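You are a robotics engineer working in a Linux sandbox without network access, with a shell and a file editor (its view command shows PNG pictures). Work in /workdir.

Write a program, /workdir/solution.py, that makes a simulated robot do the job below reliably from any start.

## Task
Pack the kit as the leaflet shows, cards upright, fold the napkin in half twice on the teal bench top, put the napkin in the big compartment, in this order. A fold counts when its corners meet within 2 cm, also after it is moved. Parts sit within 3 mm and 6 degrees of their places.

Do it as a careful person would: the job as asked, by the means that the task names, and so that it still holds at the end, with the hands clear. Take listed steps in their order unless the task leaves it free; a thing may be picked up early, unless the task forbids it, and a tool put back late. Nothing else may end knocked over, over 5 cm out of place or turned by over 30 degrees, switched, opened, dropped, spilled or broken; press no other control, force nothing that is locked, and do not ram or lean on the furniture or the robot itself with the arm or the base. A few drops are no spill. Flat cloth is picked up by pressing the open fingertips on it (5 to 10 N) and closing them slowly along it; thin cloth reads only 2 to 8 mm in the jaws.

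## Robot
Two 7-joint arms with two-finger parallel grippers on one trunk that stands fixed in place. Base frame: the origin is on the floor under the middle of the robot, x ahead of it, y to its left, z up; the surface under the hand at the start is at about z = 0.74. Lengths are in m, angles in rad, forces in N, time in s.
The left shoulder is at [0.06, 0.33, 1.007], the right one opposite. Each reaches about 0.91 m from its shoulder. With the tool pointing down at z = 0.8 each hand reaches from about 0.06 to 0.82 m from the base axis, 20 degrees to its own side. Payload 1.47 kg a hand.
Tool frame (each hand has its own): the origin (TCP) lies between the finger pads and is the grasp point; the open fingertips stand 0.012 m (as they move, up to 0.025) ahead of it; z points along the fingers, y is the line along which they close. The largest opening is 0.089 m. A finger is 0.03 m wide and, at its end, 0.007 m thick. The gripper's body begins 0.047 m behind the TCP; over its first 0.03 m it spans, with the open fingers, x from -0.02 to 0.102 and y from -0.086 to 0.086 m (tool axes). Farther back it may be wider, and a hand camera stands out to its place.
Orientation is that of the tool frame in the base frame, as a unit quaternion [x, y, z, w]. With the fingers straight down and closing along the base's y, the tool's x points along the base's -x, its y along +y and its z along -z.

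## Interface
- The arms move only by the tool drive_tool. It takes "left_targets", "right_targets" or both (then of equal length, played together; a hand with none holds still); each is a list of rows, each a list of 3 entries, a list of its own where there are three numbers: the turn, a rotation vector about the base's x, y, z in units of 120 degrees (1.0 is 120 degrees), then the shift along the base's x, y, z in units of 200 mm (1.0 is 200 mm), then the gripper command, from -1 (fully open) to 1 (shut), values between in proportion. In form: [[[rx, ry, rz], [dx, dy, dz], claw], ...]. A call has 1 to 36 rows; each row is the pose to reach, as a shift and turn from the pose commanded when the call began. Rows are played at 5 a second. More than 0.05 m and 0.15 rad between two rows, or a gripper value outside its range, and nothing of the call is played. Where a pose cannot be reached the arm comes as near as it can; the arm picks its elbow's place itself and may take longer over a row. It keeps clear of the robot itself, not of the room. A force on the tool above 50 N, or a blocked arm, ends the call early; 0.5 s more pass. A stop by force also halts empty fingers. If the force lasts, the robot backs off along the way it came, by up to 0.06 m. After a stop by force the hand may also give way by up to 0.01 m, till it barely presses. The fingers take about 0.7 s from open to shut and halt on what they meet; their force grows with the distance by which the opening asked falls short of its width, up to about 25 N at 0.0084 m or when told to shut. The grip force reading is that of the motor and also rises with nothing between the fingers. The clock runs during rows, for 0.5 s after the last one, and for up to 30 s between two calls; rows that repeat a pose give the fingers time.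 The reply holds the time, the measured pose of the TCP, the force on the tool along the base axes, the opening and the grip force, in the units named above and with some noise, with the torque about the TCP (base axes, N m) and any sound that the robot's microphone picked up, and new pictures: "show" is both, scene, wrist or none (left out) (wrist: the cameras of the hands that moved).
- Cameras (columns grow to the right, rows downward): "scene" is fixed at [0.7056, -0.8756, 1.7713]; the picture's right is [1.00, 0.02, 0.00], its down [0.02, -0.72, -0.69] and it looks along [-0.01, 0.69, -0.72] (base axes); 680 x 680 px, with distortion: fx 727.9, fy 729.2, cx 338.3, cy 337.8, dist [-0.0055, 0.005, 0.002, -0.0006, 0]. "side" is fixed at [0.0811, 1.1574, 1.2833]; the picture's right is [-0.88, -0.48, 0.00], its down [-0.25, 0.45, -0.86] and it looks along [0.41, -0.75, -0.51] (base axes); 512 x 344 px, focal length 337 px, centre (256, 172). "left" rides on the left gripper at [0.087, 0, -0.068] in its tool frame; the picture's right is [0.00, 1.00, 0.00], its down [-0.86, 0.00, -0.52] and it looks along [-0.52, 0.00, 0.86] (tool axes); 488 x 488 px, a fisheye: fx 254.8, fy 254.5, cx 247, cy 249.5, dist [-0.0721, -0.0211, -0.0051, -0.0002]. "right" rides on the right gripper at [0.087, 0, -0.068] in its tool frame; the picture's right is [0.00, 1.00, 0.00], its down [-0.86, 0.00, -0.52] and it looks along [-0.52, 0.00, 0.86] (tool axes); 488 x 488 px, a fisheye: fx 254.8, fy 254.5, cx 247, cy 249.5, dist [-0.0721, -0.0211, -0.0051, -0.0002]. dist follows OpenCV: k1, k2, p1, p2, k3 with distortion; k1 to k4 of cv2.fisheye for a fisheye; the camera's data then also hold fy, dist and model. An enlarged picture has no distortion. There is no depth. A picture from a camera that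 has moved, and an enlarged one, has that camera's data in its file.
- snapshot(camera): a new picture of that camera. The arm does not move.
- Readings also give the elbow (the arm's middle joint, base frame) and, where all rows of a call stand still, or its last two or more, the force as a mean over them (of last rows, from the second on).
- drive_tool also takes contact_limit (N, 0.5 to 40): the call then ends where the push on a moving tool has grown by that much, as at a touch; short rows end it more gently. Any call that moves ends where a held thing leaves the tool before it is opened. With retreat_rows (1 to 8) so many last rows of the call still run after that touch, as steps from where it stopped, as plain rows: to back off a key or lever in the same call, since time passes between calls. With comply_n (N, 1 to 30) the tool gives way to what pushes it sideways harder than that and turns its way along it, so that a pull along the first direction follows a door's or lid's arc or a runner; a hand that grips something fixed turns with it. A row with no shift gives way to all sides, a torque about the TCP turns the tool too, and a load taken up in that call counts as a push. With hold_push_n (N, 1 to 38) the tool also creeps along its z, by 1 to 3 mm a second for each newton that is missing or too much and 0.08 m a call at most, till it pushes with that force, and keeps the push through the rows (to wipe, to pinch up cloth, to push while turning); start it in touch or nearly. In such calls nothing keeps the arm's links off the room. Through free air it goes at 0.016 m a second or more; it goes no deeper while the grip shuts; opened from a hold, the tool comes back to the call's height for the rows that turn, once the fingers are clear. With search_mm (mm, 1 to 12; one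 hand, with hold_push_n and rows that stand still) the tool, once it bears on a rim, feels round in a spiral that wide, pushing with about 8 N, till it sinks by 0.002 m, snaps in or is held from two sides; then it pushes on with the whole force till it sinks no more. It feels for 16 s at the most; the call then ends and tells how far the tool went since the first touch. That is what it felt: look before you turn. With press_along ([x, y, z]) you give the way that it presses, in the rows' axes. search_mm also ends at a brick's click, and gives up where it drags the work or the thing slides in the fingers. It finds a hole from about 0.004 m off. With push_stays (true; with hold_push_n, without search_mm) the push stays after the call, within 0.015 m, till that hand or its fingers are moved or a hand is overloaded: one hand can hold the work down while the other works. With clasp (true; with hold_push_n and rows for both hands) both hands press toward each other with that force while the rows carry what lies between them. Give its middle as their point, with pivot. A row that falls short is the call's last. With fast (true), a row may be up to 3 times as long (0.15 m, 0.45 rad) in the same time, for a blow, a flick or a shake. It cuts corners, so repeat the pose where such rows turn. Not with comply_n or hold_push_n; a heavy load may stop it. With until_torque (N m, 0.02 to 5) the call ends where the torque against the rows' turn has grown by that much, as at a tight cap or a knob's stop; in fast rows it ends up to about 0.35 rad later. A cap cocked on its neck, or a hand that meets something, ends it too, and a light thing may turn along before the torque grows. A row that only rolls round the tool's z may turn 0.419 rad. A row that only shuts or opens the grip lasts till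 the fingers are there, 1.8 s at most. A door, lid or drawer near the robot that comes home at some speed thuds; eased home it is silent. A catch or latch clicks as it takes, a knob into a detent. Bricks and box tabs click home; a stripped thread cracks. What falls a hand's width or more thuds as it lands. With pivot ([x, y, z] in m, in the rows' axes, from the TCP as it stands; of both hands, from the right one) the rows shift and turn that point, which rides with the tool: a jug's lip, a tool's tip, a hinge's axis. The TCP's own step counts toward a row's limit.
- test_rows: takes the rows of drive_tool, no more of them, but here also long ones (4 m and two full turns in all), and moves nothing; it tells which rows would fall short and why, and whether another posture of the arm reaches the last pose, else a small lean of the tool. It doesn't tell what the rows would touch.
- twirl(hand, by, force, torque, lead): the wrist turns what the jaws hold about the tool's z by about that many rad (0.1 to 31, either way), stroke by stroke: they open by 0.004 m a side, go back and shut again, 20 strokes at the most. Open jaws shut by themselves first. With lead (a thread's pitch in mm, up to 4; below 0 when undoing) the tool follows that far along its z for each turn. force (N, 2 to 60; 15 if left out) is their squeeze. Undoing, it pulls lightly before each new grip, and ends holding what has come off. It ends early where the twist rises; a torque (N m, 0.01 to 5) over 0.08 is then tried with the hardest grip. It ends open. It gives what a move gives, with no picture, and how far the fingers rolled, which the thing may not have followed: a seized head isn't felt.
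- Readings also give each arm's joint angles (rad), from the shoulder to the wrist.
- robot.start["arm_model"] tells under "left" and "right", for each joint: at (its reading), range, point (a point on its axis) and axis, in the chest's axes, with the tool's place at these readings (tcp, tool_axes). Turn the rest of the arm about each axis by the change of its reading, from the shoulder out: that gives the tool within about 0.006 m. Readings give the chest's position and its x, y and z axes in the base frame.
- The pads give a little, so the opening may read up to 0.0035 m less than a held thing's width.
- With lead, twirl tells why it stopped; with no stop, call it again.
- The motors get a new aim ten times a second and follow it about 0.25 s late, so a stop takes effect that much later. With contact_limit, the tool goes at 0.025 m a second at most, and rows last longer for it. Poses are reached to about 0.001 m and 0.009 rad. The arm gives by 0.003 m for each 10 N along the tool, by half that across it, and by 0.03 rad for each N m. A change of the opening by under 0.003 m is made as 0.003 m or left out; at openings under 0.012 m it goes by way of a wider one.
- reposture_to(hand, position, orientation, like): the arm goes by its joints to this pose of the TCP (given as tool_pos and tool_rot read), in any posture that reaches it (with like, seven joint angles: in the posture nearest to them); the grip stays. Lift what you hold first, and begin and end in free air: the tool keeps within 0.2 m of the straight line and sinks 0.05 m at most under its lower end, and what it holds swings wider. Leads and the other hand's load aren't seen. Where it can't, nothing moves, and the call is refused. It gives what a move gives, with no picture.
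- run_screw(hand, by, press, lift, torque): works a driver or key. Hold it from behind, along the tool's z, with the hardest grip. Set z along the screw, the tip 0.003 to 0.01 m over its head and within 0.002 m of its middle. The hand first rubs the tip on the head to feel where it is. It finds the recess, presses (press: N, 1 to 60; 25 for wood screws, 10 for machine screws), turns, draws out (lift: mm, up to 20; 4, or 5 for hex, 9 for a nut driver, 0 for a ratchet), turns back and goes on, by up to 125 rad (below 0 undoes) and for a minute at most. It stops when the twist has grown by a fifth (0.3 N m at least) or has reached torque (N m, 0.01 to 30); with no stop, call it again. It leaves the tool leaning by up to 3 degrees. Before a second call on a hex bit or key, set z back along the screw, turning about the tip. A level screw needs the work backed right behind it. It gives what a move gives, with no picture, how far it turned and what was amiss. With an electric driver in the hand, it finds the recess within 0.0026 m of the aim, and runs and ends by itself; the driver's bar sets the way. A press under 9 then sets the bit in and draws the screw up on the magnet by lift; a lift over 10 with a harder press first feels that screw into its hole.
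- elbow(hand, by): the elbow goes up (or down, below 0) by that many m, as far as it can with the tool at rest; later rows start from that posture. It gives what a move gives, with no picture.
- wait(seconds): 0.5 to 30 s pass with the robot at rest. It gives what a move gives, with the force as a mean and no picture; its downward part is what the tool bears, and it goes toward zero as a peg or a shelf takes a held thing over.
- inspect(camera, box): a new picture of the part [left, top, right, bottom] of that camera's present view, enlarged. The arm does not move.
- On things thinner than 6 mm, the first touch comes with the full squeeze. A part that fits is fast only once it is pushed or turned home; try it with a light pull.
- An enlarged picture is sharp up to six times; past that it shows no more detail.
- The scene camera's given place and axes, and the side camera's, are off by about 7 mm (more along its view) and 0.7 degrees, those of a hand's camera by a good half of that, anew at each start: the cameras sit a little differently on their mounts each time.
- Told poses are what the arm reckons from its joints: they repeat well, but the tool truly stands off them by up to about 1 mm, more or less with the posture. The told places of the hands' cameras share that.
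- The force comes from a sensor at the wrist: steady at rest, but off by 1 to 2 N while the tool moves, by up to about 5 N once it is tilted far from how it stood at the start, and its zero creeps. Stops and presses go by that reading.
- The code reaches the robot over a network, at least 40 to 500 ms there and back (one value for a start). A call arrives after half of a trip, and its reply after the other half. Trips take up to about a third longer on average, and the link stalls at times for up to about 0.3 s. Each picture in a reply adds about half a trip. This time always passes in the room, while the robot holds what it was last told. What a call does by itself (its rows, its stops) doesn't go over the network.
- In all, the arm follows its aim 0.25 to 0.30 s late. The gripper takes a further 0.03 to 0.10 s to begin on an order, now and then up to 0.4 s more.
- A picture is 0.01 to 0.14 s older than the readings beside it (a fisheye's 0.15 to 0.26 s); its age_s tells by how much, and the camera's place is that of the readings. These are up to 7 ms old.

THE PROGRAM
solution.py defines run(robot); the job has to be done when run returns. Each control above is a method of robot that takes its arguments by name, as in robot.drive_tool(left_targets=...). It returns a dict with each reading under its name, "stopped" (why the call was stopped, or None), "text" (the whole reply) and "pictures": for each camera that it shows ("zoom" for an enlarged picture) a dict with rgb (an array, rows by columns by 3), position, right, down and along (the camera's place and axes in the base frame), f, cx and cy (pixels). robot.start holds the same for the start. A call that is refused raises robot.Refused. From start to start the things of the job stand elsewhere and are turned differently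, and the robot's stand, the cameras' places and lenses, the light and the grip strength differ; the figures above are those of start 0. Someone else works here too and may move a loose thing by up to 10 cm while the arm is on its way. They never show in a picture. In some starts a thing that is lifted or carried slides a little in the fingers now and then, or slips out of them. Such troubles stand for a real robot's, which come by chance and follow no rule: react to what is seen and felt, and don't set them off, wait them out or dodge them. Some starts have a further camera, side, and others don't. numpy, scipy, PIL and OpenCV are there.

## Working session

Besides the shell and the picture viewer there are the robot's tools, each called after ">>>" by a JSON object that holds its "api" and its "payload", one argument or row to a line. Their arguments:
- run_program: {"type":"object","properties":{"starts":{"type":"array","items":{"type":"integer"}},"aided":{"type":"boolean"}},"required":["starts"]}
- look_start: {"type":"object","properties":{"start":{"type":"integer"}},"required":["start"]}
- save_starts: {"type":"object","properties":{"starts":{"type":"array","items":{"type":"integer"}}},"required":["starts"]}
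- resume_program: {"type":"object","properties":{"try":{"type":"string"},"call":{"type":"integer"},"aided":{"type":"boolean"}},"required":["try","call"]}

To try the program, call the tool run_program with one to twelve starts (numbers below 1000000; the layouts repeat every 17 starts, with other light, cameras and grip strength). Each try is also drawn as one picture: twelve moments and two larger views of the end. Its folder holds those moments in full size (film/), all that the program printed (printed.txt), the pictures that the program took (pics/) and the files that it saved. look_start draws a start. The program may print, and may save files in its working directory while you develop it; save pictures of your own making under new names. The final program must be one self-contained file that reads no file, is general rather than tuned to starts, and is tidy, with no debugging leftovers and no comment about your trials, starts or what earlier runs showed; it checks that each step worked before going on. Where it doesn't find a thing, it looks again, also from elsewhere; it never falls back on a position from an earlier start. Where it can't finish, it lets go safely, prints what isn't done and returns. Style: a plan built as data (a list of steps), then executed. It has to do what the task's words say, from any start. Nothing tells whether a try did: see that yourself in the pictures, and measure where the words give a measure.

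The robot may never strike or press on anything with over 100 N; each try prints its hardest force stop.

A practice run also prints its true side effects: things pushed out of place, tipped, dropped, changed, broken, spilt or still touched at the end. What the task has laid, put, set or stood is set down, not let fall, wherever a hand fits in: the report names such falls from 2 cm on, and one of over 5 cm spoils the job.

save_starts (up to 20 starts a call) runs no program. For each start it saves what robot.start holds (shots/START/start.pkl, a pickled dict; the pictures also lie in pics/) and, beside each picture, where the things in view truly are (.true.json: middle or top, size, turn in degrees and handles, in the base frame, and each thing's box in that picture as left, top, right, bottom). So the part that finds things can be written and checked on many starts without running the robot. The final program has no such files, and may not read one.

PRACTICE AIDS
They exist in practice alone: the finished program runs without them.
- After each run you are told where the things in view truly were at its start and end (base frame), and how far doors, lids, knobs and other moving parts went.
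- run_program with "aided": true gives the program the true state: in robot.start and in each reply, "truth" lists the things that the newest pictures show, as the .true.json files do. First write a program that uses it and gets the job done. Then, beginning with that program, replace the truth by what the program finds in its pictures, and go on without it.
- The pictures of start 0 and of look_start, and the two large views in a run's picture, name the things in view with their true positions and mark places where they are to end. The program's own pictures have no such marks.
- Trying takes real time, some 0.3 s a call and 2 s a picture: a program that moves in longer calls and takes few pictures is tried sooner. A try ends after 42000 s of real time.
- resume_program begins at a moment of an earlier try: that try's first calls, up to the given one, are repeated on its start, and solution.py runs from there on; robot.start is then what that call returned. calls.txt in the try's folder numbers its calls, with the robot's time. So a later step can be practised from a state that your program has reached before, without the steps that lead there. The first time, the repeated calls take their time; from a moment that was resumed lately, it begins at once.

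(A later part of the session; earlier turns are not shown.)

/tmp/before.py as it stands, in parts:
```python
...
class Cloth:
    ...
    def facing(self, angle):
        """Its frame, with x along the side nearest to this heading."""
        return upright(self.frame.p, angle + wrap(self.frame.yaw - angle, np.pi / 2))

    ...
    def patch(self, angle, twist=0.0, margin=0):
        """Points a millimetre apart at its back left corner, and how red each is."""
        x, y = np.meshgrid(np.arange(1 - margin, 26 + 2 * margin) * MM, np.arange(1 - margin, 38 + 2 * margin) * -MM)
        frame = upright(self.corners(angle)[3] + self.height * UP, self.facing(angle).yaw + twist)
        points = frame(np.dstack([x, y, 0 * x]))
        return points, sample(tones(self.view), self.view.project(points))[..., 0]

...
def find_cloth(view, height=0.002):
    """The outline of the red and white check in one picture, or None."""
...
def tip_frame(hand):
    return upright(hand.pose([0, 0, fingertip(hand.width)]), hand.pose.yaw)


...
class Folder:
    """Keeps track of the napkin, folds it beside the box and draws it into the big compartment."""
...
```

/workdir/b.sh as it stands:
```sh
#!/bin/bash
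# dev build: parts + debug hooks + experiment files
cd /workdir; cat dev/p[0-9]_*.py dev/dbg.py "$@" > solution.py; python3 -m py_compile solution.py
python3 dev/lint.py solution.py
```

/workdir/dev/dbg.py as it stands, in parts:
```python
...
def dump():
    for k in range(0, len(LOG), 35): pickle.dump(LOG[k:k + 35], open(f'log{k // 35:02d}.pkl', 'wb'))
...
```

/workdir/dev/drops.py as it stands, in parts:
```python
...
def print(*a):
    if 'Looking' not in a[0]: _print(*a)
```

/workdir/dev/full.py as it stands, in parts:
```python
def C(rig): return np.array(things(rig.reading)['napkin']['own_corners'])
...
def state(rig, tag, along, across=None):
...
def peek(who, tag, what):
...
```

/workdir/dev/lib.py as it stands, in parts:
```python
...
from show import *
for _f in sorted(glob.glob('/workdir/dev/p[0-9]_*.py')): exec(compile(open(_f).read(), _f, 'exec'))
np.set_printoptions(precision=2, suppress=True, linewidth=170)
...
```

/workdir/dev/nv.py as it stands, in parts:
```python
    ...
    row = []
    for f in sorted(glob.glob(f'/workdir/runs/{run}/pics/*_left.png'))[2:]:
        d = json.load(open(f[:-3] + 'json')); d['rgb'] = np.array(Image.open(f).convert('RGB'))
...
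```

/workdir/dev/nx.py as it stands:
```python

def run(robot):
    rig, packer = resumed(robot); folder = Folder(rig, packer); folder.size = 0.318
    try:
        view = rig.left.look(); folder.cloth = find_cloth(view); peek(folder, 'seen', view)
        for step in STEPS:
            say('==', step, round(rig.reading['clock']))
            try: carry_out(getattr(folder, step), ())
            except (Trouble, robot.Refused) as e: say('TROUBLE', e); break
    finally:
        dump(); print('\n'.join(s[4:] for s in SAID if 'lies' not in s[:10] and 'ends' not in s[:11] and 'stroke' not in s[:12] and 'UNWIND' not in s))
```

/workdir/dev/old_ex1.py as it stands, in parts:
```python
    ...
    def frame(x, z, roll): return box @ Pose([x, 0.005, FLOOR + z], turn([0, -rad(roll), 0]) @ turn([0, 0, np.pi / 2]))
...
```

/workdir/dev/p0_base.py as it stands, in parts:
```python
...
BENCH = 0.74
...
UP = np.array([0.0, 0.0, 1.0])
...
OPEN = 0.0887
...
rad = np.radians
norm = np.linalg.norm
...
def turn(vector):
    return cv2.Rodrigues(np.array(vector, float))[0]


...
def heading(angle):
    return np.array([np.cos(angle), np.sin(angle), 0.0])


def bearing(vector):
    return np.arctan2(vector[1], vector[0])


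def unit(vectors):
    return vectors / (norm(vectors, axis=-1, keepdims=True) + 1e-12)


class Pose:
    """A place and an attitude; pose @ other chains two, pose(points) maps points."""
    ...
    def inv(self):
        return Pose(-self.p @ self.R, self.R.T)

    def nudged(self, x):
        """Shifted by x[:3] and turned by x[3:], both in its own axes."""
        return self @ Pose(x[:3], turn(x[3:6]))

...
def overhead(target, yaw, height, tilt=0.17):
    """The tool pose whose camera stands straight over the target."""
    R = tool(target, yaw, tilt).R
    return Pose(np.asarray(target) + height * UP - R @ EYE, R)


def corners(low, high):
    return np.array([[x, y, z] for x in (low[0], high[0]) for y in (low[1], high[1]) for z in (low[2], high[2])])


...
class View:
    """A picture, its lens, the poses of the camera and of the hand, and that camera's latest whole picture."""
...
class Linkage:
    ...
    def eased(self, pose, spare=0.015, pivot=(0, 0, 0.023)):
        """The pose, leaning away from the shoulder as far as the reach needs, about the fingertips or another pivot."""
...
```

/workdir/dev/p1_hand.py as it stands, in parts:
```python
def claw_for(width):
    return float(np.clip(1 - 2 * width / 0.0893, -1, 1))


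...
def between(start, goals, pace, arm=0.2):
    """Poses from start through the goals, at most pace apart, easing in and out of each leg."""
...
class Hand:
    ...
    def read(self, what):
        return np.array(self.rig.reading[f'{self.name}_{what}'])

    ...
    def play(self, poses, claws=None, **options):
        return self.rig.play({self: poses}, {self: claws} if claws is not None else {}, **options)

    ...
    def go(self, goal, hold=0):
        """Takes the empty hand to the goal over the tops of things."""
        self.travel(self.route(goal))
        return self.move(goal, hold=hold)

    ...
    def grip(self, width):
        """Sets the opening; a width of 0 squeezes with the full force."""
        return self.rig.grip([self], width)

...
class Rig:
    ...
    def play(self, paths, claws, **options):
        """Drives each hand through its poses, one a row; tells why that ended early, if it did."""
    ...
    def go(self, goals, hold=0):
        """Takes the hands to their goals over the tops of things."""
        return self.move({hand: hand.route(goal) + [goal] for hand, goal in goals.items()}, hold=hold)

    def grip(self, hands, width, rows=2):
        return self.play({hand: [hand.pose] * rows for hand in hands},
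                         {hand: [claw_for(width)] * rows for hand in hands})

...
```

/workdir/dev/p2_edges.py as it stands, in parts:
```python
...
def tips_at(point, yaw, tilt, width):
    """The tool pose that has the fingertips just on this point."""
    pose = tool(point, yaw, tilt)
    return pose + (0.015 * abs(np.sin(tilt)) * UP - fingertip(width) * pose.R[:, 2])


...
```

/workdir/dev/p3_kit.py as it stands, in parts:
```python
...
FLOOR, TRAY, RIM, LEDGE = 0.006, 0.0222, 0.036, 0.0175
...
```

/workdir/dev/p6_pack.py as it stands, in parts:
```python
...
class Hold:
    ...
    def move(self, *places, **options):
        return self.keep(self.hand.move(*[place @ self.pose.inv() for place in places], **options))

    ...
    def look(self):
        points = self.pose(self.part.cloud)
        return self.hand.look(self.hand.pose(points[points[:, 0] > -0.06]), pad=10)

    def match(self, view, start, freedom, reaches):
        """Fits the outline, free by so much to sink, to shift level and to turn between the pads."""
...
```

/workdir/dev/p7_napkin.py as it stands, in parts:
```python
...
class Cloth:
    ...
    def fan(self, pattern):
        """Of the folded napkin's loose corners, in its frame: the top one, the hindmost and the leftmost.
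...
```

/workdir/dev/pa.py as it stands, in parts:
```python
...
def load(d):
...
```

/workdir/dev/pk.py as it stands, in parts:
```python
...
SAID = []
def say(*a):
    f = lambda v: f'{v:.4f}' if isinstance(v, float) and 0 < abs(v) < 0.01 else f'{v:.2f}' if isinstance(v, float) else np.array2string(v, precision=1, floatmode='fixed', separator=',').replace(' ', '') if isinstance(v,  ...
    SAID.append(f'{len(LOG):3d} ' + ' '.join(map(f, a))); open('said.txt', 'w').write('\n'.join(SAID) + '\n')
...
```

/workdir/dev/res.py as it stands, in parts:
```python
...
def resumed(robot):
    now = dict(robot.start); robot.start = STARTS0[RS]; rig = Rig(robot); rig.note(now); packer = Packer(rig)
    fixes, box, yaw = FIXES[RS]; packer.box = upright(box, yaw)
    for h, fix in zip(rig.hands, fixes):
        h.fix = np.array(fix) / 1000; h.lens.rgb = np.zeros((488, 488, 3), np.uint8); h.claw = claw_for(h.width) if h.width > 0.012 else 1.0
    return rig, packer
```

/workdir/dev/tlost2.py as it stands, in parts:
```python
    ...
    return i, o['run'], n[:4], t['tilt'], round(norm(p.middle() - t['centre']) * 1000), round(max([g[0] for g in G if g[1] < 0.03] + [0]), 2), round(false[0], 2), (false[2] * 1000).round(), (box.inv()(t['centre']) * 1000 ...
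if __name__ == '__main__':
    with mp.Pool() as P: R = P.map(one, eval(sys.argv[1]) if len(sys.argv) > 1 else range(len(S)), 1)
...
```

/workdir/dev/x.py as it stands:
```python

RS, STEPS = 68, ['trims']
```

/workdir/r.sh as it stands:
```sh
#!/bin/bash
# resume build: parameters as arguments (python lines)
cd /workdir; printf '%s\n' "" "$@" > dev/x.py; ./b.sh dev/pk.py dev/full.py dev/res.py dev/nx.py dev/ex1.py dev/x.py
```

```bash
cd /workdir; cat > dev/mkfan.py <<'EOF'
# collects the overhead views of the folded napkin with the true corners -> /tmp/fan.pkl
import sys, glob, pickle, numpy as np
out = []
for d in sorted(sum([glob.glob(f'/workdir/runs/{r}_start*') for r in sys.argv[1:]], [])):
    L = sum([pickle.load(open(f, 'rb')) for f in sorted(glob.glob(d + '/log*.pkl'))], []); first = None
    for k, e in enumerate(L):
        if e['tag'] != 'see' or not e.get('truth'): continue
        T = {t['name']: t for t in (e['truth']['things'] if isinstance(e['truth'], dict) else e['truth'])}
        if 'napkin' not in T: continue
        c = np.array(T['napkin']['own_corners']); D = np.linalg.norm(c - c[:, None], axis=-1)
        e = dict(e, truth=None, corners=c, run=d.split('/')[-1], k=k)
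        if np.sort(D.ravel())[4] > 0.2 and first is None: first = e
        if D.max() < 0.06: out.append((first, e))
pickle.dump(out, open('/tmp/fan.pkl', 'wb')); print(len(out))
EOF
python3 dev/mkfan.py 092 093 094 097 098
cat > dev/tfan.py <<'EOF'
import sys, glob, pickle, numpy as np
src = ''.join(open(f).read() for f in sorted(glob.glob('/workdir/dev/p[0-9]_*.py'))); say = lambda *a: None; exec(src)
def mk(e):
    v = View.__new__(View); v.rgb = e['rgb']; v.told = Pose(*e['told']); v.eye = v.told.nudged(e['fix']); v.f, v.c, v.model, v.k = e['f'], e['c'], e['model'], e['k']
    v.tcp = Pose(*e['tcp']); v.width = e['width']; v.wide = v; return v
I = lambda v: str((np.array(v) * 1000).round().astype(int).tolist()).replace(' ', '')
if __name__ == '__main__':
    E = []
    for first, e in pickle.load(open('/tmp/fan.pkl', 'rb')):
        pat = find_cloth(mk(first)).patch(np.pi / 2)[1]; c = e['corners']; level = FLOOR * (c[:, 2].min() > BENCH + 0.004)
        cl = find_cloth(mk(e), level + 0.002); fan = cl.fan(pat)[:, :2]; t = cl.facing(0).inv()(c)[:, :2]
        true = np.array([t[1], t[np.argmax(t @ [-1, .45])], t[np.argmax(t @ [-.45, 1])]]); err = fan - true
        a, b = norm(fan - fan[:, None], axis=-1).max(), norm(c - c[:, None], axis=-1).max(); E.append([level > 0, *err.ravel() * 1000, (a - b) * 1000])
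        if abs(a - b) > 0.005 or abs(err).max() > 0.007: print(e['run'], e['k'], int(level > 0), 'err', I(err), 'size', I([a, b]))
    E = np.array(E); np.set_printoptions(precision=1, suppress=True)
    for l in (0, 1): print(l, (E[:, 0] == l).sum(), np.median(E[E[:, 0] == l], 0)[1:], E[E[:, 0] == l].std(0)[1:])
EOF
python3 dev/tfan.py; grep -n "" runs/098_start40/said.txt | grep -i "SQUARE\|== " | cut -c1-150; ls runs/098_start40/pics/*left.png runs/097_start120/pics/*left.png runs/092_start102/pics/*left.png| sed 's/.*\///; s/_left.png//' | tr '\n' ' '
```

```text
115
1:  0 == raise the arms 0
2:  0 == calibrate the left camera 8
6:  7 == calibrate the right camera 36
10: 14 == find the napkin 76
12: 16 == fold the napkin once 94
26: 22 == fold the napkin again 183
49: 30 pinched SQUARE along [7,-163,-163] across [-4,-3,-2] MAX 170 0.32 243
51: 30 hang SQUARE along [18,24,23] across [-8,-15,-14] MAX 34 0.08 248
52: 30 laid SQUARE along [12,18,17] across [-2,-15,-13] MAX 23 0.22 253
54: 32 seen SQUARE along [10,14,12] across [-5,-19,-16] MAX 23 0.26 281
55: 32 == tighten the second fold 281
67: 35 seen SQUARE along [2,3,2] across [-2,-15,-14] MAX 16 0.26 329
70: 35 == find the box again 329
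72: 36 == put the napkin in the big compartment 336
78: 37 gathered SQUARE along [-1,-1,-1] across [-2,-16,-15] MAX 16 0.15 366
81: 37 pinched SQUARE along [-2,-1,-2] across [-2,-16,-14] MAX 16 0.09 378
82: 37 leg SQUARE along [-1,0,-1] across [-3,-15,-13] MAX 15 0.09 388
84: 37 spread SQUARE along [-3,-4,-6] across [-1,-14,-12] MAX 15 0.20 394
85: 37 == smooth it there 394
86: 37 drawn SQUARE along [-2,-3,-5] across [-1,-14,-12] MAX 15 0.22 403
87: 39 seen SQUARE along [-3,-2,-3] across [0,-14,-13] MAX 15 0.23 422
88: 39 == tighten its fold there 422
91: 39 == see that it lies folded in the compartment 422
92: 41 stowed SQUARE along [-3,-3,-5] across [0,-14,-12] MAX 15 0.23 422
95: 41 == take the hands away 422
000 011 074 081 092 108 137 152 159 166 169 172 177 179 183 186 191 193 216 231 268 274 288 289 000 011 075 082 093 109 138 153 160 162 164 170 172 174 178 199 205 221 254 255 000 011 076 083 094 110 137 152 159 161 163 169 171 173 177 198 205 227 233 247 279 280 Traceback (most recent call last):
  File "/workdir/dev/tfan.py", line 10, in <module>
    pat = find_cloth(mk(first)).patch(np.pi / 2)[1]; c = e['corners']; level = FLOOR * (c[:, 2].min() > BENCH + 0.004)
          ~~~~~~~~~~^^^^^^^^^^^
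  File "<string>", line 1801, in find_cloth
  File "<string>", line 596, in __init__
  File "<string>", line 471, in gripper_mask
  File "<string>", line 492, in cover
  File "<string>", line 152, in project
  File "<string>", line 144, in bend
TypeError: 'int' object is not subscriptable
```

```bash
cd /workdir; sed -i "s/run=d.split('\/')\[-1\], k=k)/run=d.split('\/')[-1], n=k)/" dev/mkfan.py; sed -i "s/print(e\['run'\], e\['k'\]/print(e['run'], e['n']/" dev/tfan.py; python3 dev/mkfan.py 092 093 094 097 098; python3 dev/tfan.py; grep -n "def fingertip" -A8 dev/p[0-9]_*.py; grep -n "def tips_at" -A6 dev/p[0-9]_*.py; sed -n 22,50p dev/p3_kit.py; grep -n "def hand_shape\|def jaw\|def outline_of\|def gripper" -A16 dev/p5_plan.py dev/p2_edges.py | head -70
```

```text
115
092_start102 55 1 err [[2,1],[4,3],[2,-2]] size [9,19]
092_start104 32 0 err [[1,-1],[-1,-2],[9,4]] size [11,11]
092_start89 39 0 err [[1,-2],[1,0],[7,2]] size [18,19]
092_start92 34 0 err [[0,1],[-1,-2],[1,1]] size [14,23]
092_start92 37 0 err [[1,1],[0,0],[1,1]] size [2,18]
092_start92 45 1 err [[1,0],[-1,-3],[1,-1]] size [4,13]
092_start93 44 1 err [[1,2],[0,-2],[2,0]] size [6,13]
093_start100 105 1 err [[3,1],[0,-1],[-14,-7]] size [10,19]
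093_start97 95 0 err [[2,0],[0,-1],[1,0]] size [3,8]
093_start97 98 1 err [[3,0],[0,-1],[0,0]] size [4,18]
093_start98 104 1 err [[0,0],[-5,-10],[3,-1]] size [12,13]
093_start99 95 0 err [[2,-1],[-1,-2],[1,-1]] size [6,12]
094_start107 119 1 err [[3,1],[-1,-1],[0,1]] size [4,10]
094_start109 90 0 err [[0,-1],[0,-2],[0,1]] size [9,16]
094_start109 94 1 err [[0,-1],[0,0],[2,0]] size [11,17]
094_start110 104 1 err [[1,1],[-1,1],[0,2]] size [2,7]
094_start112 118 0 err [[0,0],[-1,-2],[0,-1]] size [15,26]
097_start114 32 1 err [[0,-2],[-1,-3],[3,0]] size [7,13]
097_start120 30 0 err [[2,-1],[0,-2],[-1,0]] size [17,27]
097_start120 34 1 err [[3,-1],[1,0],[1,-1]] size [24,29]
097_start90 40 1 err [[-5,2],[-6,-5],[-1,-1]] size [8,29]
098_start35 33 1 err [[0,-1],[3,-3],[7,1]] size [17,19]
098_start36 39 1 err [[1,-1],[3,-1],[2,-1]] size [12,20]
098_start37 38 1 err [[1,-3],[2,-2],[-7,-4]] size [20,22]
098_start38 24 0 err [[2,-1],[0,-2],[12,6]] size [14,14]
098_start38 31 1 err [[1,1],[0,1],[0,0]] size [5,11]
098_start40 30 0 err [[3,0],[-1,-2],[-5,-3]] size [15,23]
098_start40 33 0 err [[3,1],[0,-1],[3,2]] size [6,16]
098_start40 37 1 err [[3,0],[0,-2],[1,-1]] size [4,15]
098_start42 25 0 err [[1,1],[-1,-3],[1,0]] size [4,10]
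098_start42 29 1 err [[3,1],[0,0],[-1,0]] size [9,17]
0 66 [ 1.1 -0.6 -0.  -1.5  1.   0.3 -0.6] [0.9 0.9 0.8 1.7 2.5 1.4 3.8]
1 49 [ 1.2 -0.7 -0.3 -1.4  1.3 -1.  -1.8] [1.4 1.1 1.7 2.1 3.2 1.5 4.7]
dev/p2_edges.py:31:def fingertip(width):
dev/p2_edges.py-32-    """How far the fingertips stand ahead of the TCP."""
dev/p2_edges.py-33-    return np.sqrt(0.055 ** 2 - (width / 2 - 0.01) ** 2) - 0.031
dev/p2_edges.py-34-
dev/p2_edges.py-35-
dev/p2_edges.py-36-def tips_at(point, yaw, tilt, width):
dev/p2_edges.py-37-    """The tool pose that has the fingertips just on this point."""
dev/p2_edges.py-38-    pose = tool(point, yaw, tilt)
dev/p2_edges.py-39-    return pose + (0.015 * abs(np.sin(tilt)) * UP - fingertip(width) * pose.R[:, 2])
dev/p2_edges.py:36:def tips_at(point, yaw, tilt, width):
dev/p2_edges.py-37-    """The tool pose that has the fingertips just on this point."""
dev/p2_edges.py-38-    pose = tool(point, yaw, tilt)
dev/p2_edges.py-39-    return pose + (0.015 * abs(np.sin(tilt)) * UP - fingertip(width) * pose.R[:, 2])
dev/p2_edges.py-40-
dev/p2_edges.py-41-
dev/p2_edges.py-42-def cover(view, lumps, mask=None):
BLUE = ((-0.05, 0.2), (0.18, 0.5), (-1.0, 0.3))
LABEL = ((0.24, 0.36), (-0.12, 0.0), (0.05, 1.0))
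SLATE = ((0.24, 0.4), (-0.04, 0.08), (-1.1, 0.15))
MALT = ((0.64, 0.9), (-0.3, -0.04), (-1.1, 0.1))

# The box's frame: x runs toward the holes, y to the left, and z starts on the bench.
FLOOR, TRAY, RIM, LEDGE = 0.006, 0.0222, 0.036, 0.0175
BACK_ROW, FRONT_ROW, PITCH = 0.1442, 0.0883, 0.053
HOLES = ([(BACK_ROW, (1.5 - k) * PITCH, r) for k, r in enumerate((0.021, 0.021, 0.019, 0.0175))]
         + [(FRONT_ROW, (1.5 - k) * PITCH, 0.016) for k in range(4)])
SLOT_LINE = -0.1729
SLOTS = ((0.0359, 0.0916, 0.004), (-0.0577, 0.0495, 0.005))     # middle, length, width
GUIDE_LINE = 0.0555
BAY = np.array([-0.055, 0.0, FLOOR])                            # the middle of the big compartment
RACK, RACK_SLOT = 0.016, 0.0075                                 # the racks' height, and the width of the divider's slot
BOX_PATCHES = [(0.03, (*WOOD[:2], (-1.0, 0.9)), (0.346, 0.236))]


def box_rows():
    far, near, half, wall = 0.18, -0.1656, 0.11775, 0.0075
    rows = [ring([x, y, TRAY], r, 1) for x, y, r in HOLES]
    for x, out in ((far, 1), (near, -1)):
        rows += [edge([x, -0.114, RIM], [x, 0.114, RIM], [out, 0, 0], -1, 0.006),
                 edge([x - out * wall, -0.105, RIM], [x - out * wall, 0.105, RIM], [-out, 0, 0], -1, 0.006)]
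    for out in (-1, 1):
        rows += [edge([near + 0.004, out * half, z], [far - 0.004, out * half, z], [0, out, 0], sign, 0.006)
                 for z, sign in ((RIM, -1), (0, 0))]
        for y, length, width in SLOTS:
            x, end = SLOT_LINE + out * width / 2, y + out * length / 2
dev/p2_edges.py:19:def gripper_mask(view):
dev/p2_edges.py-20-    """The pixels that the hand's own fingers and body may cover."""
dev/p2_edges.py-21-    half = view.width / 2
dev/p2_edges.py-22-    tip = fingertip(view.width) + 0.0015
dev/p2_edges.py-23-    lumps = [corners([-0.04, -0.05, -0.09], [0.022, 0.05, -0.042])]
dev/p2_edges.py-24-    for side in (-1, 1):
dev/p2_edges.py-25-        lumps += [corners([-0.0165, half - 0.001, tip - 0.04], [0.0165, half + 0.0082, tip]) * [1, side, 1],
dev/p2_edges.py-26-                  corners([-0.012, half, tip - 0.05], [0.012, half + 0.014, tip - 0.018]) * [1, side, 1],
dev/p2_edges.py-27-                  corners([-0.02, half - 0.002, -0.06], [0.02, half + 0.03, tip - 0.036]) * [1, side, 1]]
dev/p2_edges.py-28-    return cover(view, [view.tcp(lump) for lump in lumps])
dev/p2_edges.py-29-
dev/p2_edges.py-30-
dev/p2_edges.py-31-def fingertip(width):
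dev/p2_edges.py-32-    """How far the fingertips stand ahead of the TCP."""
dev/p2_edges.py-33-    return np.sqrt(0.055 ** 2 - (width / 2 - 0.01) ** 2) - 0.031
dev/p2_edges.py-34-
dev/p2_edges.py-35-
```

```bash
cd /workdir; for r in 098_start40 097_start120 092_start102; do echo $r; grep "seen SQ" runs/$r/said.txt | awk '{printf "%s ", $NF}'; echo; grep snapshot runs/$r/calls.txt | tail -9 | awk '{printf "%s@%s ", $1, $2}'; echo; done; python3 dev/mkresume.py 098_start40 097_start120 092_start102; wc -c dev/res.py
```

```text
098_start40
281 329 422 
143@237.2 146@243.2 165@281.1 171@290.5 191@329.0 196@336.5 209@357.0 238@421.9 239@422.6 
097_start120
284 383 
140@235.1 142@237.5 144@239.9 147@246.0 166@284.8 171@292.3 186@315.8 215@383.6 216@384.3 
092_start102
264 348 378 
161@230.2 162@230.3 163@230.5 183@264.3 196@285.5 230@348.2 236@356.6 248@378.4 249@378.9 
9869 dev/res.py
```

```bash
cd /workdir; cp dev/ex1.py bak/ex1_old.py; cat > dev/ex1.py <<'EOF'

def glance(folder, tag):
    rig = folder.rig; hand = rig.left
    hand.go(hand.arm.eased(overhead(folder.cloth.frame.p, 0, 0.28)), hold=3); hand.grip(OPEN)
    view = hand.look(); folder.cloth = find_cloth(view, folder.level + 0.002); peek(folder, tag, view)
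def truefan(folder):
    f = folder.cloth.facing(0); t = f.inv()(C(folder.rig)) * [1, 1, 0]
    return f, t[1], t[np.argmin(t @ [1, 1, 0])], t[np.argmax(t @ [1, 1, 0])]
def drag(folder, case, overlap=0.005, back=0.022, force=2, slant=0.8, gain=1.0, roll=5, size=None):
    rig = folder.rig; hand = rig.left; f, top, h, l = truefan(folder)
    along, out, corner = (np.array([1., 0, 0]), np.array([0, 1., 0]), l) if case == 1 else (np.array([0, -1., 0]), np.array([-1., 0, 0]), h)
    span = (l - h) @ [1, 1, 0] / 2 if size is None else size
    contact = f(corner + back * along - (overlap + span * back / 0.15) * out) + (folder.level + 0.005) * UP
    o = f.R @ out; yaw = f.yaw + (np.pi / 2 if case == 2 else 0)
    pose = tips_at(0.007 * o, yaw, 0, 0); pose = Pose(contact, turn(-rad(roll) * np.cross(UP, o))) @ pose
    hand.grip(0.0); hand.go(pose + 0.04 * UP); hand.move(pose, pace=0.02)
    goal = pose + gain * span * (f.R @ (-along - slant * out))
    hand.play([pose] * 8 + between(pose, [goal], 0.003) + [goal], hold_push_n=force, press_along=[0, 0, -1])
    say('drag', case, overlap, back, force, slant, gain, 'span', round(span * 1000), 'z', round((tip_frame(hand).p[2] - BENCH) * 1000, 1), hand.read('contact_force'))
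    hand.move(hand.pose + 0.04 * UP)
    glance(folder, 'seen')
def run(robot):
    rig, packer = resumed(robot); folder = Folder(rig, packer); folder.size = 0.318; folder.level = LEVEL
    try:
        view = rig.left.look(); folder.cloth = find_cloth(view, LEVEL + 0.002); peek(folder, 'seen', view)
        say('box frame', packer.box.inv()(C(rig))[1] * 1000)
        EXP(folder)
    finally:
        dump(); print('\n'.join(s[4:] for s in SAID if 'lies' not in s[:10] and 'stroke' not in s[:12] and 'UNWIND' not in s))
LEVEL = 0.0
EOF
./r.sh "RS = 40" "def EXP(f): drag(f, 1); drag(f, 1); drag(f, 2, size=0.012); drag(f, 1, size=0.012)"
```

```text
undefined STEPS in run
```

>>> {"api": "resume_program", "payload": {
  "try": "098_start40",
  "call": 165,
  "aided": true
}}

```text
start 40: the program crashed; ended at 281 s after 0 calls; force stops 0; side effects: none; picture: runs/108_start40/film.png
truly, at the start (base frame, m): gift box middle [0.583, -0.058, 0.758], turned -88.0 degrees; dill seed jar middle [0.415, -0.346, 0.773], turned 85.0 degrees; mustard seed jar middle [0.558, -0.281, 0.773], turned 135.0 degrees; chilli flake jar middle [0.852, -0.201, 0.773], turned -104.0 degrees; peppercorn jar middle [0.643, -0.349, 0.773], turned 100.0 degrees; garlic bulb middle [0.716, -0.377, 0.766], turned 59.0 degrees; salt pot middle [0.292, -0.299, 0.769], turned -120.0 degrees; vinegar bottle middle [0.54, -0.346, 0.793], turned -172.0 degrees; wooden tamper middle [0.341, -0.135, 0.785], turned 136.0 degrees; box divider middle [0.584, -0.217, 0.767], turned 0.0 degrees; gift card middle [0.754, -0.216, 0.773], turned 0.0 degrees; kit price ticket middle [0.841, -0.297, 0.769], turned -97.0 degrees; napkin middle [0.631, 0.345, 0.742], its own corners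 [[0.456, 0.475, 0.741], [0.501, 0.172, 0.741], [0.806, 0.211, 0.741], [0.759, 0.523, 0.741]], 92% lying open; teal bench top top [0.613, 0.09, 0.74], turned -90.0 degrees; big compartment top [0.527, -0.06, 0.746], turned -88.0 degrees; divider rack middle [0.639, -0.217, 0.748], turned 0.0 degrees
truly, at the end (base frame, m): gift box middle [0.583, -0.058, 0.758], turned -88.0 degrees; dill seed jar middle [0.415, -0.346, 0.773], turned 85.0 degrees; mustard seed jar middle [0.558, -0.281, 0.773], turned 135.0 degrees; chilli flake jar middle [0.852, -0.201, 0.773], turned -104.0 degrees; peppercorn jar middle [0.643, -0.349, 0.773], turned 100.0 degrees; garlic bulb middle [0.716, -0.377, 0.766], turned 59.0 degrees; salt pot middle [0.292, -0.299, 0.769], turned -120.0 degrees; vinegar bottle middle [0.54, -0.346, 0.793], turned -172.0 degrees; wooden tamper middle [0.341, -0.135, 0.785], turned 136.0 degrees; box divider middle [0.584, -0.217, 0.767], turned 0.0 degrees; gift card middle [0.754, -0.216, 0.773], turned 0.0 degrees; kit price ticket middle [0.841, -0.297, 0.769], turned -97.0 degrees; napkin middle [0.438, 0.19, 0.743], its own corners [[0.38, 0.275, 0.741], [0.395, 0.289, 0.742], [0.384, 0.286, 0.742], [0.378, 0.273, 0.741]], 26% lying open; teal bench top top [0.613, 0.09, 0.74], turned -90.0 degrees; big compartment top [0.527, -0.06, 0.746], turned -88.0 degrees; cup tread middle [0.488, -0.81, 0.746], turned -90.0 degrees
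Traceback (most recent call last):
  File "solution.py", line 2362, in run
    rig, packer = resumed(robot); folder = Folder(rig, packer); folder.size = 0.318; folder.level = LEVEL
                  ~~~~~~~^^^^^^^
  File "solution.py", line 2327, in resumed
    h.fix = np.array(fix) / 1000; h.lens.rgb = np.zeros((488, 488, 3), np.uint8); h.claw = claw_for(h.width) if h.width > 0.012 else 1.0
                                  ^^^^^^
AttributeError: 'Hand' object has no attribute 'lens'
```

```bash
cd /workdir; sed -i 's/h\.lens\.rgb/h.wide.rgb/' dev/mkresume.py dev/res.py; sed -i 's# dev/nx.py##' r.sh; ./r.sh "RS = 40" "def EXP(f): drag(f, 1); drag(f, 1); drag(f, 2, size=0.012); drag(f, 1, size=0.012)"
```

```text
(no output)
```

>>> {"api": "resume_program", "payload": {
  "try": "098_start40",
  "call": 165,
  "aided": true
}}

```text
start 40: the program ran to its end; ended at 372 s after 57 calls; force stops 0; side effects: none; picture: runs/109_start40/film.png
truly, at the start (base frame, m): gift box middle [0.583, -0.058, 0.758], turned -88.0 degrees; dill seed jar middle [0.415, -0.346, 0.773], turned 85.0 degrees; mustard seed jar middle [0.558, -0.281, 0.773], turned 135.0 degrees; chilli flake jar middle [0.852, -0.201, 0.773], turned -104.0 degrees; peppercorn jar middle [0.643, -0.349, 0.773], turned 100.0 degrees; garlic bulb middle [0.716, -0.377, 0.766], turned 59.0 degrees; salt pot middle [0.292, -0.299, 0.769], turned -120.0 degrees; vinegar bottle middle [0.54, -0.346, 0.793], turned -172.0 degrees; wooden tamper middle [0.341, -0.135, 0.785], turned 136.0 degrees; box divider middle [0.584, -0.217, 0.767], turned 0.0 degrees; gift card middle [0.754, -0.216, 0.773], turned 0.0 degrees; kit price ticket middle [0.841, -0.297, 0.769], turned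 -97.0 degrees; napkin middle [0.631, 0.345, 0.742], its own corners [[0.456, 0.475, 0.741], [0.501, 0.172, 0.741], [0.806, 0.211, 0.741], [0.759, 0.523, 0.741]], 92% lying open; teal bench top top [0.613, 0.09, 0.74], turned -90.0 degrees; big compartment top [0.527, -0.06, 0.746], turned -88.0 degrees; divider rack middle [0.639, -0.217, 0.748], turned 0.0 degrees
truly, at the end (base frame, m): gift box middle [0.583, -0.058, 0.758], turned -88.0 degrees; dill seed jar middle [0.415, -0.346, 0.773], turned 85.0 degrees; mustard seed jar middle [0.558, -0.281, 0.773], turned 135.0 degrees; chilli flake jar middle [0.852, -0.201, 0.773], turned -104.0 degrees; peppercorn jar middle [0.643, -0.349, 0.773], turned 100.0 degrees; garlic bulb middle [0.716, -0.377, 0.766], turned 59.0 degrees; salt pot middle [0.292, -0.299, 0.769], turned -120.0 degrees; vinegar bottle middle [0.54, -0.346, 0.793], turned -172.0 degrees; wooden tamper middle [0.341, -0.135, 0.785], turned 136.0 degrees; box divider middle [0.584, -0.217, 0.767], turned 0.0 degrees; gift card middle [0.754, -0.216, 0.773], turned 0.0 degrees; kit price ticket middle [0.841, -0.297, 0.769], turned -97.0 degrees; napkin middle [0.428, 0.189, 0.743], its own corners [[0.357, 0.261, 0.741], [0.361, 0.276, 0.742], [0.355, 0.272, 0.742], [0.355, 0.26, 0.741]], 26% lying open; teal bench top top [0.613, 0.09, 0.74], turned -90.0 degrees; big compartment top [0.527, -0.06, 0.746], turned -88.0 degrees; cup tread middle [0.488, -0.81, 0.746], turned -90.0 degrees
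seen SQUARE along [10,14,12] across [-5,-19,-16] MAX 23 0.26 281
box frame [-174.6,353.4,2.0]
drag 1 0.0050 0.02 2 0.80 1.00 span 16 z 3.20 [0.0,0.2,1.1]
seen SQUARE along [10,13,11] across [-4,-17,-16] MAX 21 0.26 303
drag 1 0.0050 0.02 2 0.80 1.00 span 15 z 2.80 [0.1,0.1,3.2]
seen SQUARE along [7,7,6] across [-4,-17,-15] MAX 18 0.26 325
drag 2 0.0050 0.02 2 0.80 1.00 span 12 z 5.00 [-0.8,-0.1,1.3]
seen SQUARE along [6,5,5] across [-5,-17,-15] MAX 18 0.26 350
drag 1 0.0050 0.02 2 0.80 1.00 span 12 z 3.20 [-0.7,0.8,0.6]
seen SQUARE along [6,6,4] across [-4,-16,-15] MAX 17 0.26 372
```

```bash
cd /workdir
cat >> dev/ex1.py <<'EOF'
def nip(folder, overlap=0.005, a=0.025, b=0.025, force=5, gain=1.0, tilt=12, size=None):
    rig = folder.rig; hand = rig.left; f, top, h, l = truefan(folder)
    span = (l - h) @ [1, 1, 0] / 2
    B = f(l + [a, -overlap - span * a / 0.3, 0]); A = f(h + [overlap + span * b / 0.3, -b, 0])
    width = norm(B - A) - 0.007; yaw = bearing(B - A) - np.pi / 2
    pose = tips_at((A + B) / 2 + (folder.level + 0.005) * UP - 0.015 * np.cos(rad(tilt)) * heading(yaw), yaw, -rad(tilt), width)
    hand.grip(width); hand.go(pose + 0.04 * UP); hand.move(pose, pace=0.02)
    end = max(0.0136, width - (size or gain * (f.R @ (l - h)) @ unit(B - A)))
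    widths = [width] * 7 + list(np.linspace(width, end, max(2, int((width - end) / 0.0035) + 1))[1:]) + [end] * 2
    hand.play([Pose(pose.p, turn([0, 0, 0.003 * (-1) ** k * (k > 5)]) @ pose.R) for k in range(len(widths))], [claw_for(w) for w in widths], hold_push_n=force, press_along=[0, 0, -1])
    say('nip', overlap, a, b, force, gain, tilt, 'w', round(width * 1000), round(end * 1000), round(hand.width * 1000), hand.read('contact_force'), hand.read('wrist_torque') * 100)
    TAG[0] = 'p'; hand.look(hand.pose(corners([0.0, -0.04, 0.0], [0.04, 0.04, 0.03])), pad=5); TAG[0] = ''
    state(rig, 'nipped', -f.R[:, 0])
    hand.move(hand.pose + 0.04 * UP)
    glance(folder, 'seen')
EOF
./r.sh "RS = 40" "def EXP(f): nip(f); nip(f); nip(f, overlap=0.003)"; cat dev/show.py | head -20
```

```text
import sys, pickle, glob, cv2, numpy as np
def last_run(k=-1): return sorted(glob.glob('/workdir/runs/*'))[k]
def load(run=None):
    run = run or last_run()
    if not str(run).startswith('/'): run = '/workdir/runs/' + run if '_' in str(run) else glob.glob('/workdir/runs/%03d_*' % int(run))[0]
    return [l for f in sorted(glob.glob(run + '/log*.pkl')) for l in pickle.load(open(f, 'rb'))]
def mont(ims, cols, out='/tmp/m1.png', size=488, labels=None):
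    rows = (len(ims) + cols - 1) // cols
    M = np.zeros((rows * size, cols * size, 3), np.uint8)
    for k, i in enumerate(ims):
        if i.ndim == 2: i = np.dstack([i] * 3)
        s = size / max(i.shape[:2]); i = cv2.resize(np.ascontiguousarray(i.astype(np.uint8)), None, fx=s, fy=s, interpolation=cv2.INTER_AREA if s < 1 else cv2.INTER_CUBIC)[:size, :size].copy()
        if labels: cv2.putText(i, str(labels[k]), (4, 16), 0, 0.55, (255, 0, 255), 2)
        M[k // cols * size:k // cols * size + i.shape[0], k % cols * size:k % cols * size + i.shape[1]] = i
    cv2.imwrite(out, M[..., ::-1])
if __name__ == '__main__':
    L = load(sys.argv[1] if len(sys.argv) > 1 and sys.argv[1] != '-' else None)
    idx = eval(sys.argv[2]) if len(sys.argv) > 2 else range(len(L))
    idx = [i for i in idx if i < len(L)]
    cols = int(sys.argv[3]) if len(sys.argv) > 3 else 4
```

>>> {"api": "resume_program", "payload": {
  "try": "098_start40",
  "call": 165,
  "aided": true
}}

```text
start 40: the program ran to its end; ended at 353 s after 46 calls; force stops 0; side effects: none; picture: runs/110_start40/film.png
truly, at the start (base frame, m): gift box middle [0.583, -0.058, 0.758], turned -88.0 degrees; dill seed jar middle [0.415, -0.346, 0.773], turned 85.0 degrees; mustard seed jar middle [0.558, -0.281, 0.773], turned 135.0 degrees; chilli flake jar middle [0.852, -0.201, 0.773], turned -104.0 degrees; peppercorn jar middle [0.643, -0.349, 0.773], turned 100.0 degrees; garlic bulb middle [0.716, -0.377, 0.766], turned 59.0 degrees; salt pot middle [0.292, -0.299, 0.769], turned -120.0 degrees; vinegar bottle middle [0.54, -0.346, 0.793], turned -172.0 degrees; wooden tamper middle [0.341, -0.135, 0.785], turned 136.0 degrees; box divider middle [0.584, -0.217, 0.767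], turned 0.0 degrees; gift card middle [0.754, -0.216, 0.773], turned 0.0 degrees; kit price ticket middle [0.841, -0.297, 0.769], turned -97.0 degrees; napkin middle [0.631, 0.345, 0.742], its own corners [[0.456, 0.475, 0.741], [0.501, 0.172, 0.741], [0.806, 0.211, 0.741], [0.759, 0.523, 0.741]], 92% lying open; teal bench top top [0.613, 0.09, 0.74], turned -90.0 degrees; big compartment top [0.527, -0.06, 0.746], turned -88.0 degrees; divider rack middle [0.639, -0.217, 0.748], turned 0.0 degrees
truly, at the end (base frame, m): gift box middle [0.583, -0.058, 0.758], turned -88.0 degrees; dill seed jar middle [0.415, -0.346, 0.773], turned 85.0 degrees; mustard seed jar middle [0.558, -0.281, 0.773], turned 135.0 degrees; chilli flake jar middle [0.852, -0.201, 0.773], turned -104.0 degrees; peppercorn jar middle [0.643, -0.349, 0.773], turned 100.0 degrees; garlic bulb middle [0.716, -0.377, 0.766], turned 59.0 degrees; salt pot middle [0.292, -0.299, 0.769], turned -120.0 degrees; vinegar bottle middle [0.54, -0.346, 0.793], turned -172.0 degrees; wooden tamper middle [0.341, -0.135, 0.785], turned 136.0 degrees; box divider middle [0.584, -0.217, 0.767], turned 0.0 degrees; gift card middle [0.754, -0.216, 0.773], turned 0.0 degrees; kit price ticket middle [0.841, -0.297, 0.769], turned -97.0 degrees; napkin middle [0.438, 0.202, 0.743], its own corners [[0.395, 0.29, 0.741], [0.398, 0.307, 0.746], [0.397, 0.303, 0.744], [0.392, 0.29, 0.742]], 26% lying open; teal bench top top [0.613, 0.09, 0.74], turned -90.0 degrees; big compartment top [0.527, -0.06, 0.746], turned -88.0 degrees; cup tread middle [0.488, -0.81, 0.746], turned -90.0 degrees
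seen SQUARE along [10,14,12] across [-5,-19,-16] MAX 23 0.26 281
box frame [-174.6,353.4,2.0]
nip 0.0050 0.03 0.03 5 1.00 12 w 43 19 18 [-1.1,-0.6,5.1] [-7.0,-3.0,-1.0]
nipped SQUARE along [10,4,3] across [-3,-5,-4] MAX 10 0.25 295
seen SQUARE along [5,5,3] across [-7,-17,-17] MAX 18 0.26 305
nip 0.0050 0.03 0.03 5 1.00 12 w 37 19 18 [-1.0,-0.5,3.3] [-8.0,-5.0,-1.0]
nipped SQUARE along [6,-1,-2] across [-5,-7,-7] MAX 9 0.25 318
seen SQUARE along [2,2,-1] across [-8,-18,-17] MAX 18 0.26 329
nip 0.0030 0.03 0.03 5 1.00 12 w 38 22 20 [-0.1,1.0,5.0] [-14.0,-3.0,1.0]
nipped SQUARE along [3,-4,-6] across [-5,-9,-8] MAX 10 0.25 342
seen SQUARE along [-1,-1,-4] across [-4,-18,-17] MAX 18 0.26 352
```

```bash
cd /workdir; python3 dev/show.py 110_start40 "1,2,4,5,7,10" 3 440
```

```text
(no output)
```

View /tmp/m1.png

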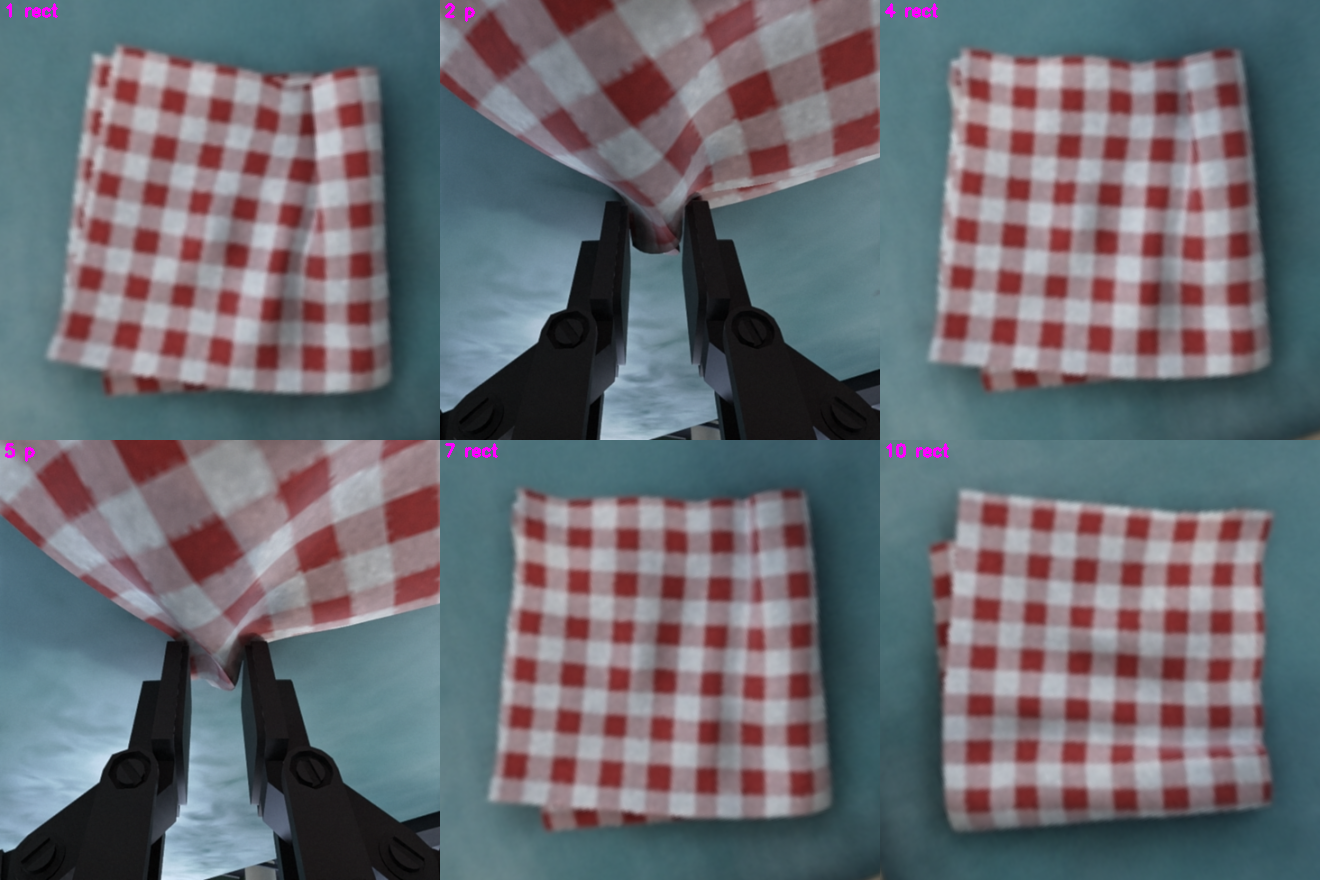

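```bash
cd /workdir; cat > dev/st2.py <<'EOF'
import sys, glob, re, numpy as np
R = []
for d in sorted(sum([glob.glob(f'/workdir/runs/{r}_start*') for r in sys.argv[1:]], [])):
    L = [l[4:].strip() for l in open(d + '/said.txt')]; o = {}; stage = ''
    for l in L:
        if l.startswith('== put'): stage = 'S'
        m = re.match(r'(\w+) SQUARE along (\S+) across (\S+)', l)
        if m:
            v = np.array([[0] + eval(m[2]), [0] + eval(m[3])])
            if stage + m[1] not in o: o[stage + m[1]] = v
            if not stage and m[1] == 'seen': o['last'] = v
    try: R.append([o[k] for k in ('pinched', 'hang', 'laid', 'seen', 'last', 'Sgathered', 'Spinched', 'Sleg', 'Sspread', 'Sdrawn', 'Sseen')])
    except KeyError as e: print(d, e)
R = np.array(R, float); np.set_printoptions(precision=2, suppress=True, linewidth=200); print(R.shape)
H = R[..., 2] - R[..., 1]
print('half offset corr along\n', np.corrcoef(H[:, :4, 0].T)[3], H[:, :4, 0].mean(0), H[:, :4, 0].std(0))
print('across\n', np.corrcoef(H[:, :4, 1].T)[3], H[:, :4, 1].mean(0), H[:, :4, 1].std(0))
names = 'pinched hang laid seen last gathered pinched leg spread drawn seen'.split()
D = np.diff(np.diff(R, axis=-1), axis=1)
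for k in range(1, 10): print(f'->{names[k + 1]:9s} along mean', D[:, k, 0].mean(0), 'sd', D[:, k, 0].std(0), ' across mean', D[:, k, 1].mean(0), 'sd', D[:, k, 1].std(0))
EOF
python3 dev/st2.py 092 093 094 097 098; sed -n 26,54p runs/098_start40/said.txt | cut -c1-170
```

```text
/workdir/runs/093_start100 'pinched'
/workdir/runs/093_start94 'pinched'
(38, 11, 2, 4)
half offset corr along
 [-0.06  0.96  0.97  1.  ] [-176.03    3.68    1.21    0.87] [9.94 5.89 6.28 5.78]
across
 [0.77 0.96 0.99 1.  ] [ 0.5  -0.08 -1.63 -1.82] [4.96 6.48 7.53 8.11]
->laid      along mean [-4.37 -2.47 -1.39] sd [1.72 1.73 1.44]  across mean [ 2.16 -1.55  0.16] sd [1.6  2.18 2.05]
->seen      along mean [-1.63 -0.34  0.47] sd [1.18 1.61 0.82]  across mean [-1.82 -0.18  0.66] sd [1.25 1.21 0.87]
->last      along mean [-6.32  0.13  0.08] sd [5.38 1.49 0.7 ]  across mean [ 3.87  0.11 -0.11] sd [3.52 1.12 0.72]
->gathered  along mean [ 0.08  0.39 -0.03] sd [2.99 1.98 1.18]  across mean [ 0.29  0.39 -0.47] sd [1.32 1.23 0.97]
->pinched   along mean [ 1.58  0.89 -0.11] sd [4.06 3.04 2.12]  across mean [-0.61 -0.18 -0.21] sd [2.48 1.67 1.06]
->leg       along mean [1.   0.16 1.45] sd [1.19 1.5  1.86]  across mean [-0.55  0.47 -0.32] sd [1.73 2.16 1.72]
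->spread    along mean [-3.71 -0.58 -0.37] sd [2.34 1.25 1.01]  across mean [ 0.32 -0.32  0.11] sd [1.69 1.   0.79]
->drawn     along mean [-0.5   0.05 -0.13] sd [0.64 0.76 0.61]  across mean [ 0.13  0.   -0.13] sd [0.61 0.46 0.52]
->seen      along mean [-0.18 -0.05  0.08] sd [0.76 1.02 0.96]  across mean [ 0.18 -0.32  0.03] sd [0.79 0.73 0.71]
 22 == fold the napkin again 183
 23  lies 0 0
 23  arrived [np.float64(0.4), np.float64(0.7)]
 23  stroke None [(0.0145, 1.9, 9.4), (0.0152, 2.7, 11.6)] 5
 23 pinch [('left', 0.0135, 0.0), ('right', 0.014, 0.4)]
 24   LA 6.70 3.00
 24  centre [-0.2,2.7]
 25   LA 8.20 -0.60
 25  centre [0.1,1.1]
 26   LA 8.10 -3.20
 26  centre [-0.2,-0.5]
 26  stroke None [(0.014, 1.7, 11.8), (0.0132, 1.1, 11.2)] 4
 26 pinch [('left', 0.0135, 0.0), ('right', 0.0127, 0.3)]
 27   LA 13.70 -2.80
 27  centre [2.6,2.2]
 28   LA 4.50 -1.30
 28  centre [-1.8,-1.3]
 29   LA 10.20 -2.80
 29  centre [0.8,0.5]
 29  stroke None [(0.0055, 4.6, 9.8), (0.0107, 27.6, 12.0)] 5
 29 pinch [('left', 0.0053, 4.3), ('right', 0.0107, 27.4)]
 30   LA 9.80 -3.10
 30  final [1.7,0.5]
 30 pinched SQUARE along [7,-163,-163] across [-4,-3,-2] MAX 170 0.32 243
 30 HANG fwd [-14.0,-13.0,-0.0,6.0] len [68.0,86.0,92.0,91.0] z 141
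 30 hang SQUARE along [18,24,23] across [-8,-15,-14] MAX 34 0.08 248
 30 laid SQUARE along [12,18,17] across [-2,-15,-13] MAX 23 0.22 253
 30  UNWIND left True [-76.0,12.0,101.0,110.0,-15.0,86.0,73.0] [16.0,-2.0,3.0,111.0,-5.0,83.0,63.0]
 32 seen SQUARE along [10,14,12] across [-5,-19,-16] MAX 23 0.26 281
```

```bash
cd /workdir; python3 - <<'EOF'
import pickle, re, numpy as np
o = []
for first, e in pickle.load(open('/tmp/fan.pkl', 'rb')):
    c = e['corners']
    if c[:, 2].min() < 0.744: continue
    line = [l for l in open(f"runs/{e['run']}/said.txt") if ' fix [' in l][-1].split('fix ')[1]
    _, p, yaw = eval(re.sub(r'\] (?=[\[\-\d])', '], ', line)); R = np.array([[np.cos(yaw), -np.sin(yaw)], [np.sin(yaw), np.cos(yaw)]])
    q = (c[:, :2] - p[:2]) @ R * 1000; o.append([q[:, 0].min(), q[:, 1].max()])
o = np.array(o); print(np.percentile(o, [0, 10, 50, 90, 100], axis=0).round().T)
EOF
./r.sh "RS = 40" "def EXP(f): nip(f, a=0.06, b=0.012, gain=1.2); nip(f, a=0.012, b=0.06, overlap=0.003); nip(f, a=0.045, b=0.045, overlap=0.003)"
```

```text
[[-157. -151. -143. -135. -113.]
 [  60.   74.   80.   89.   96.]]
```

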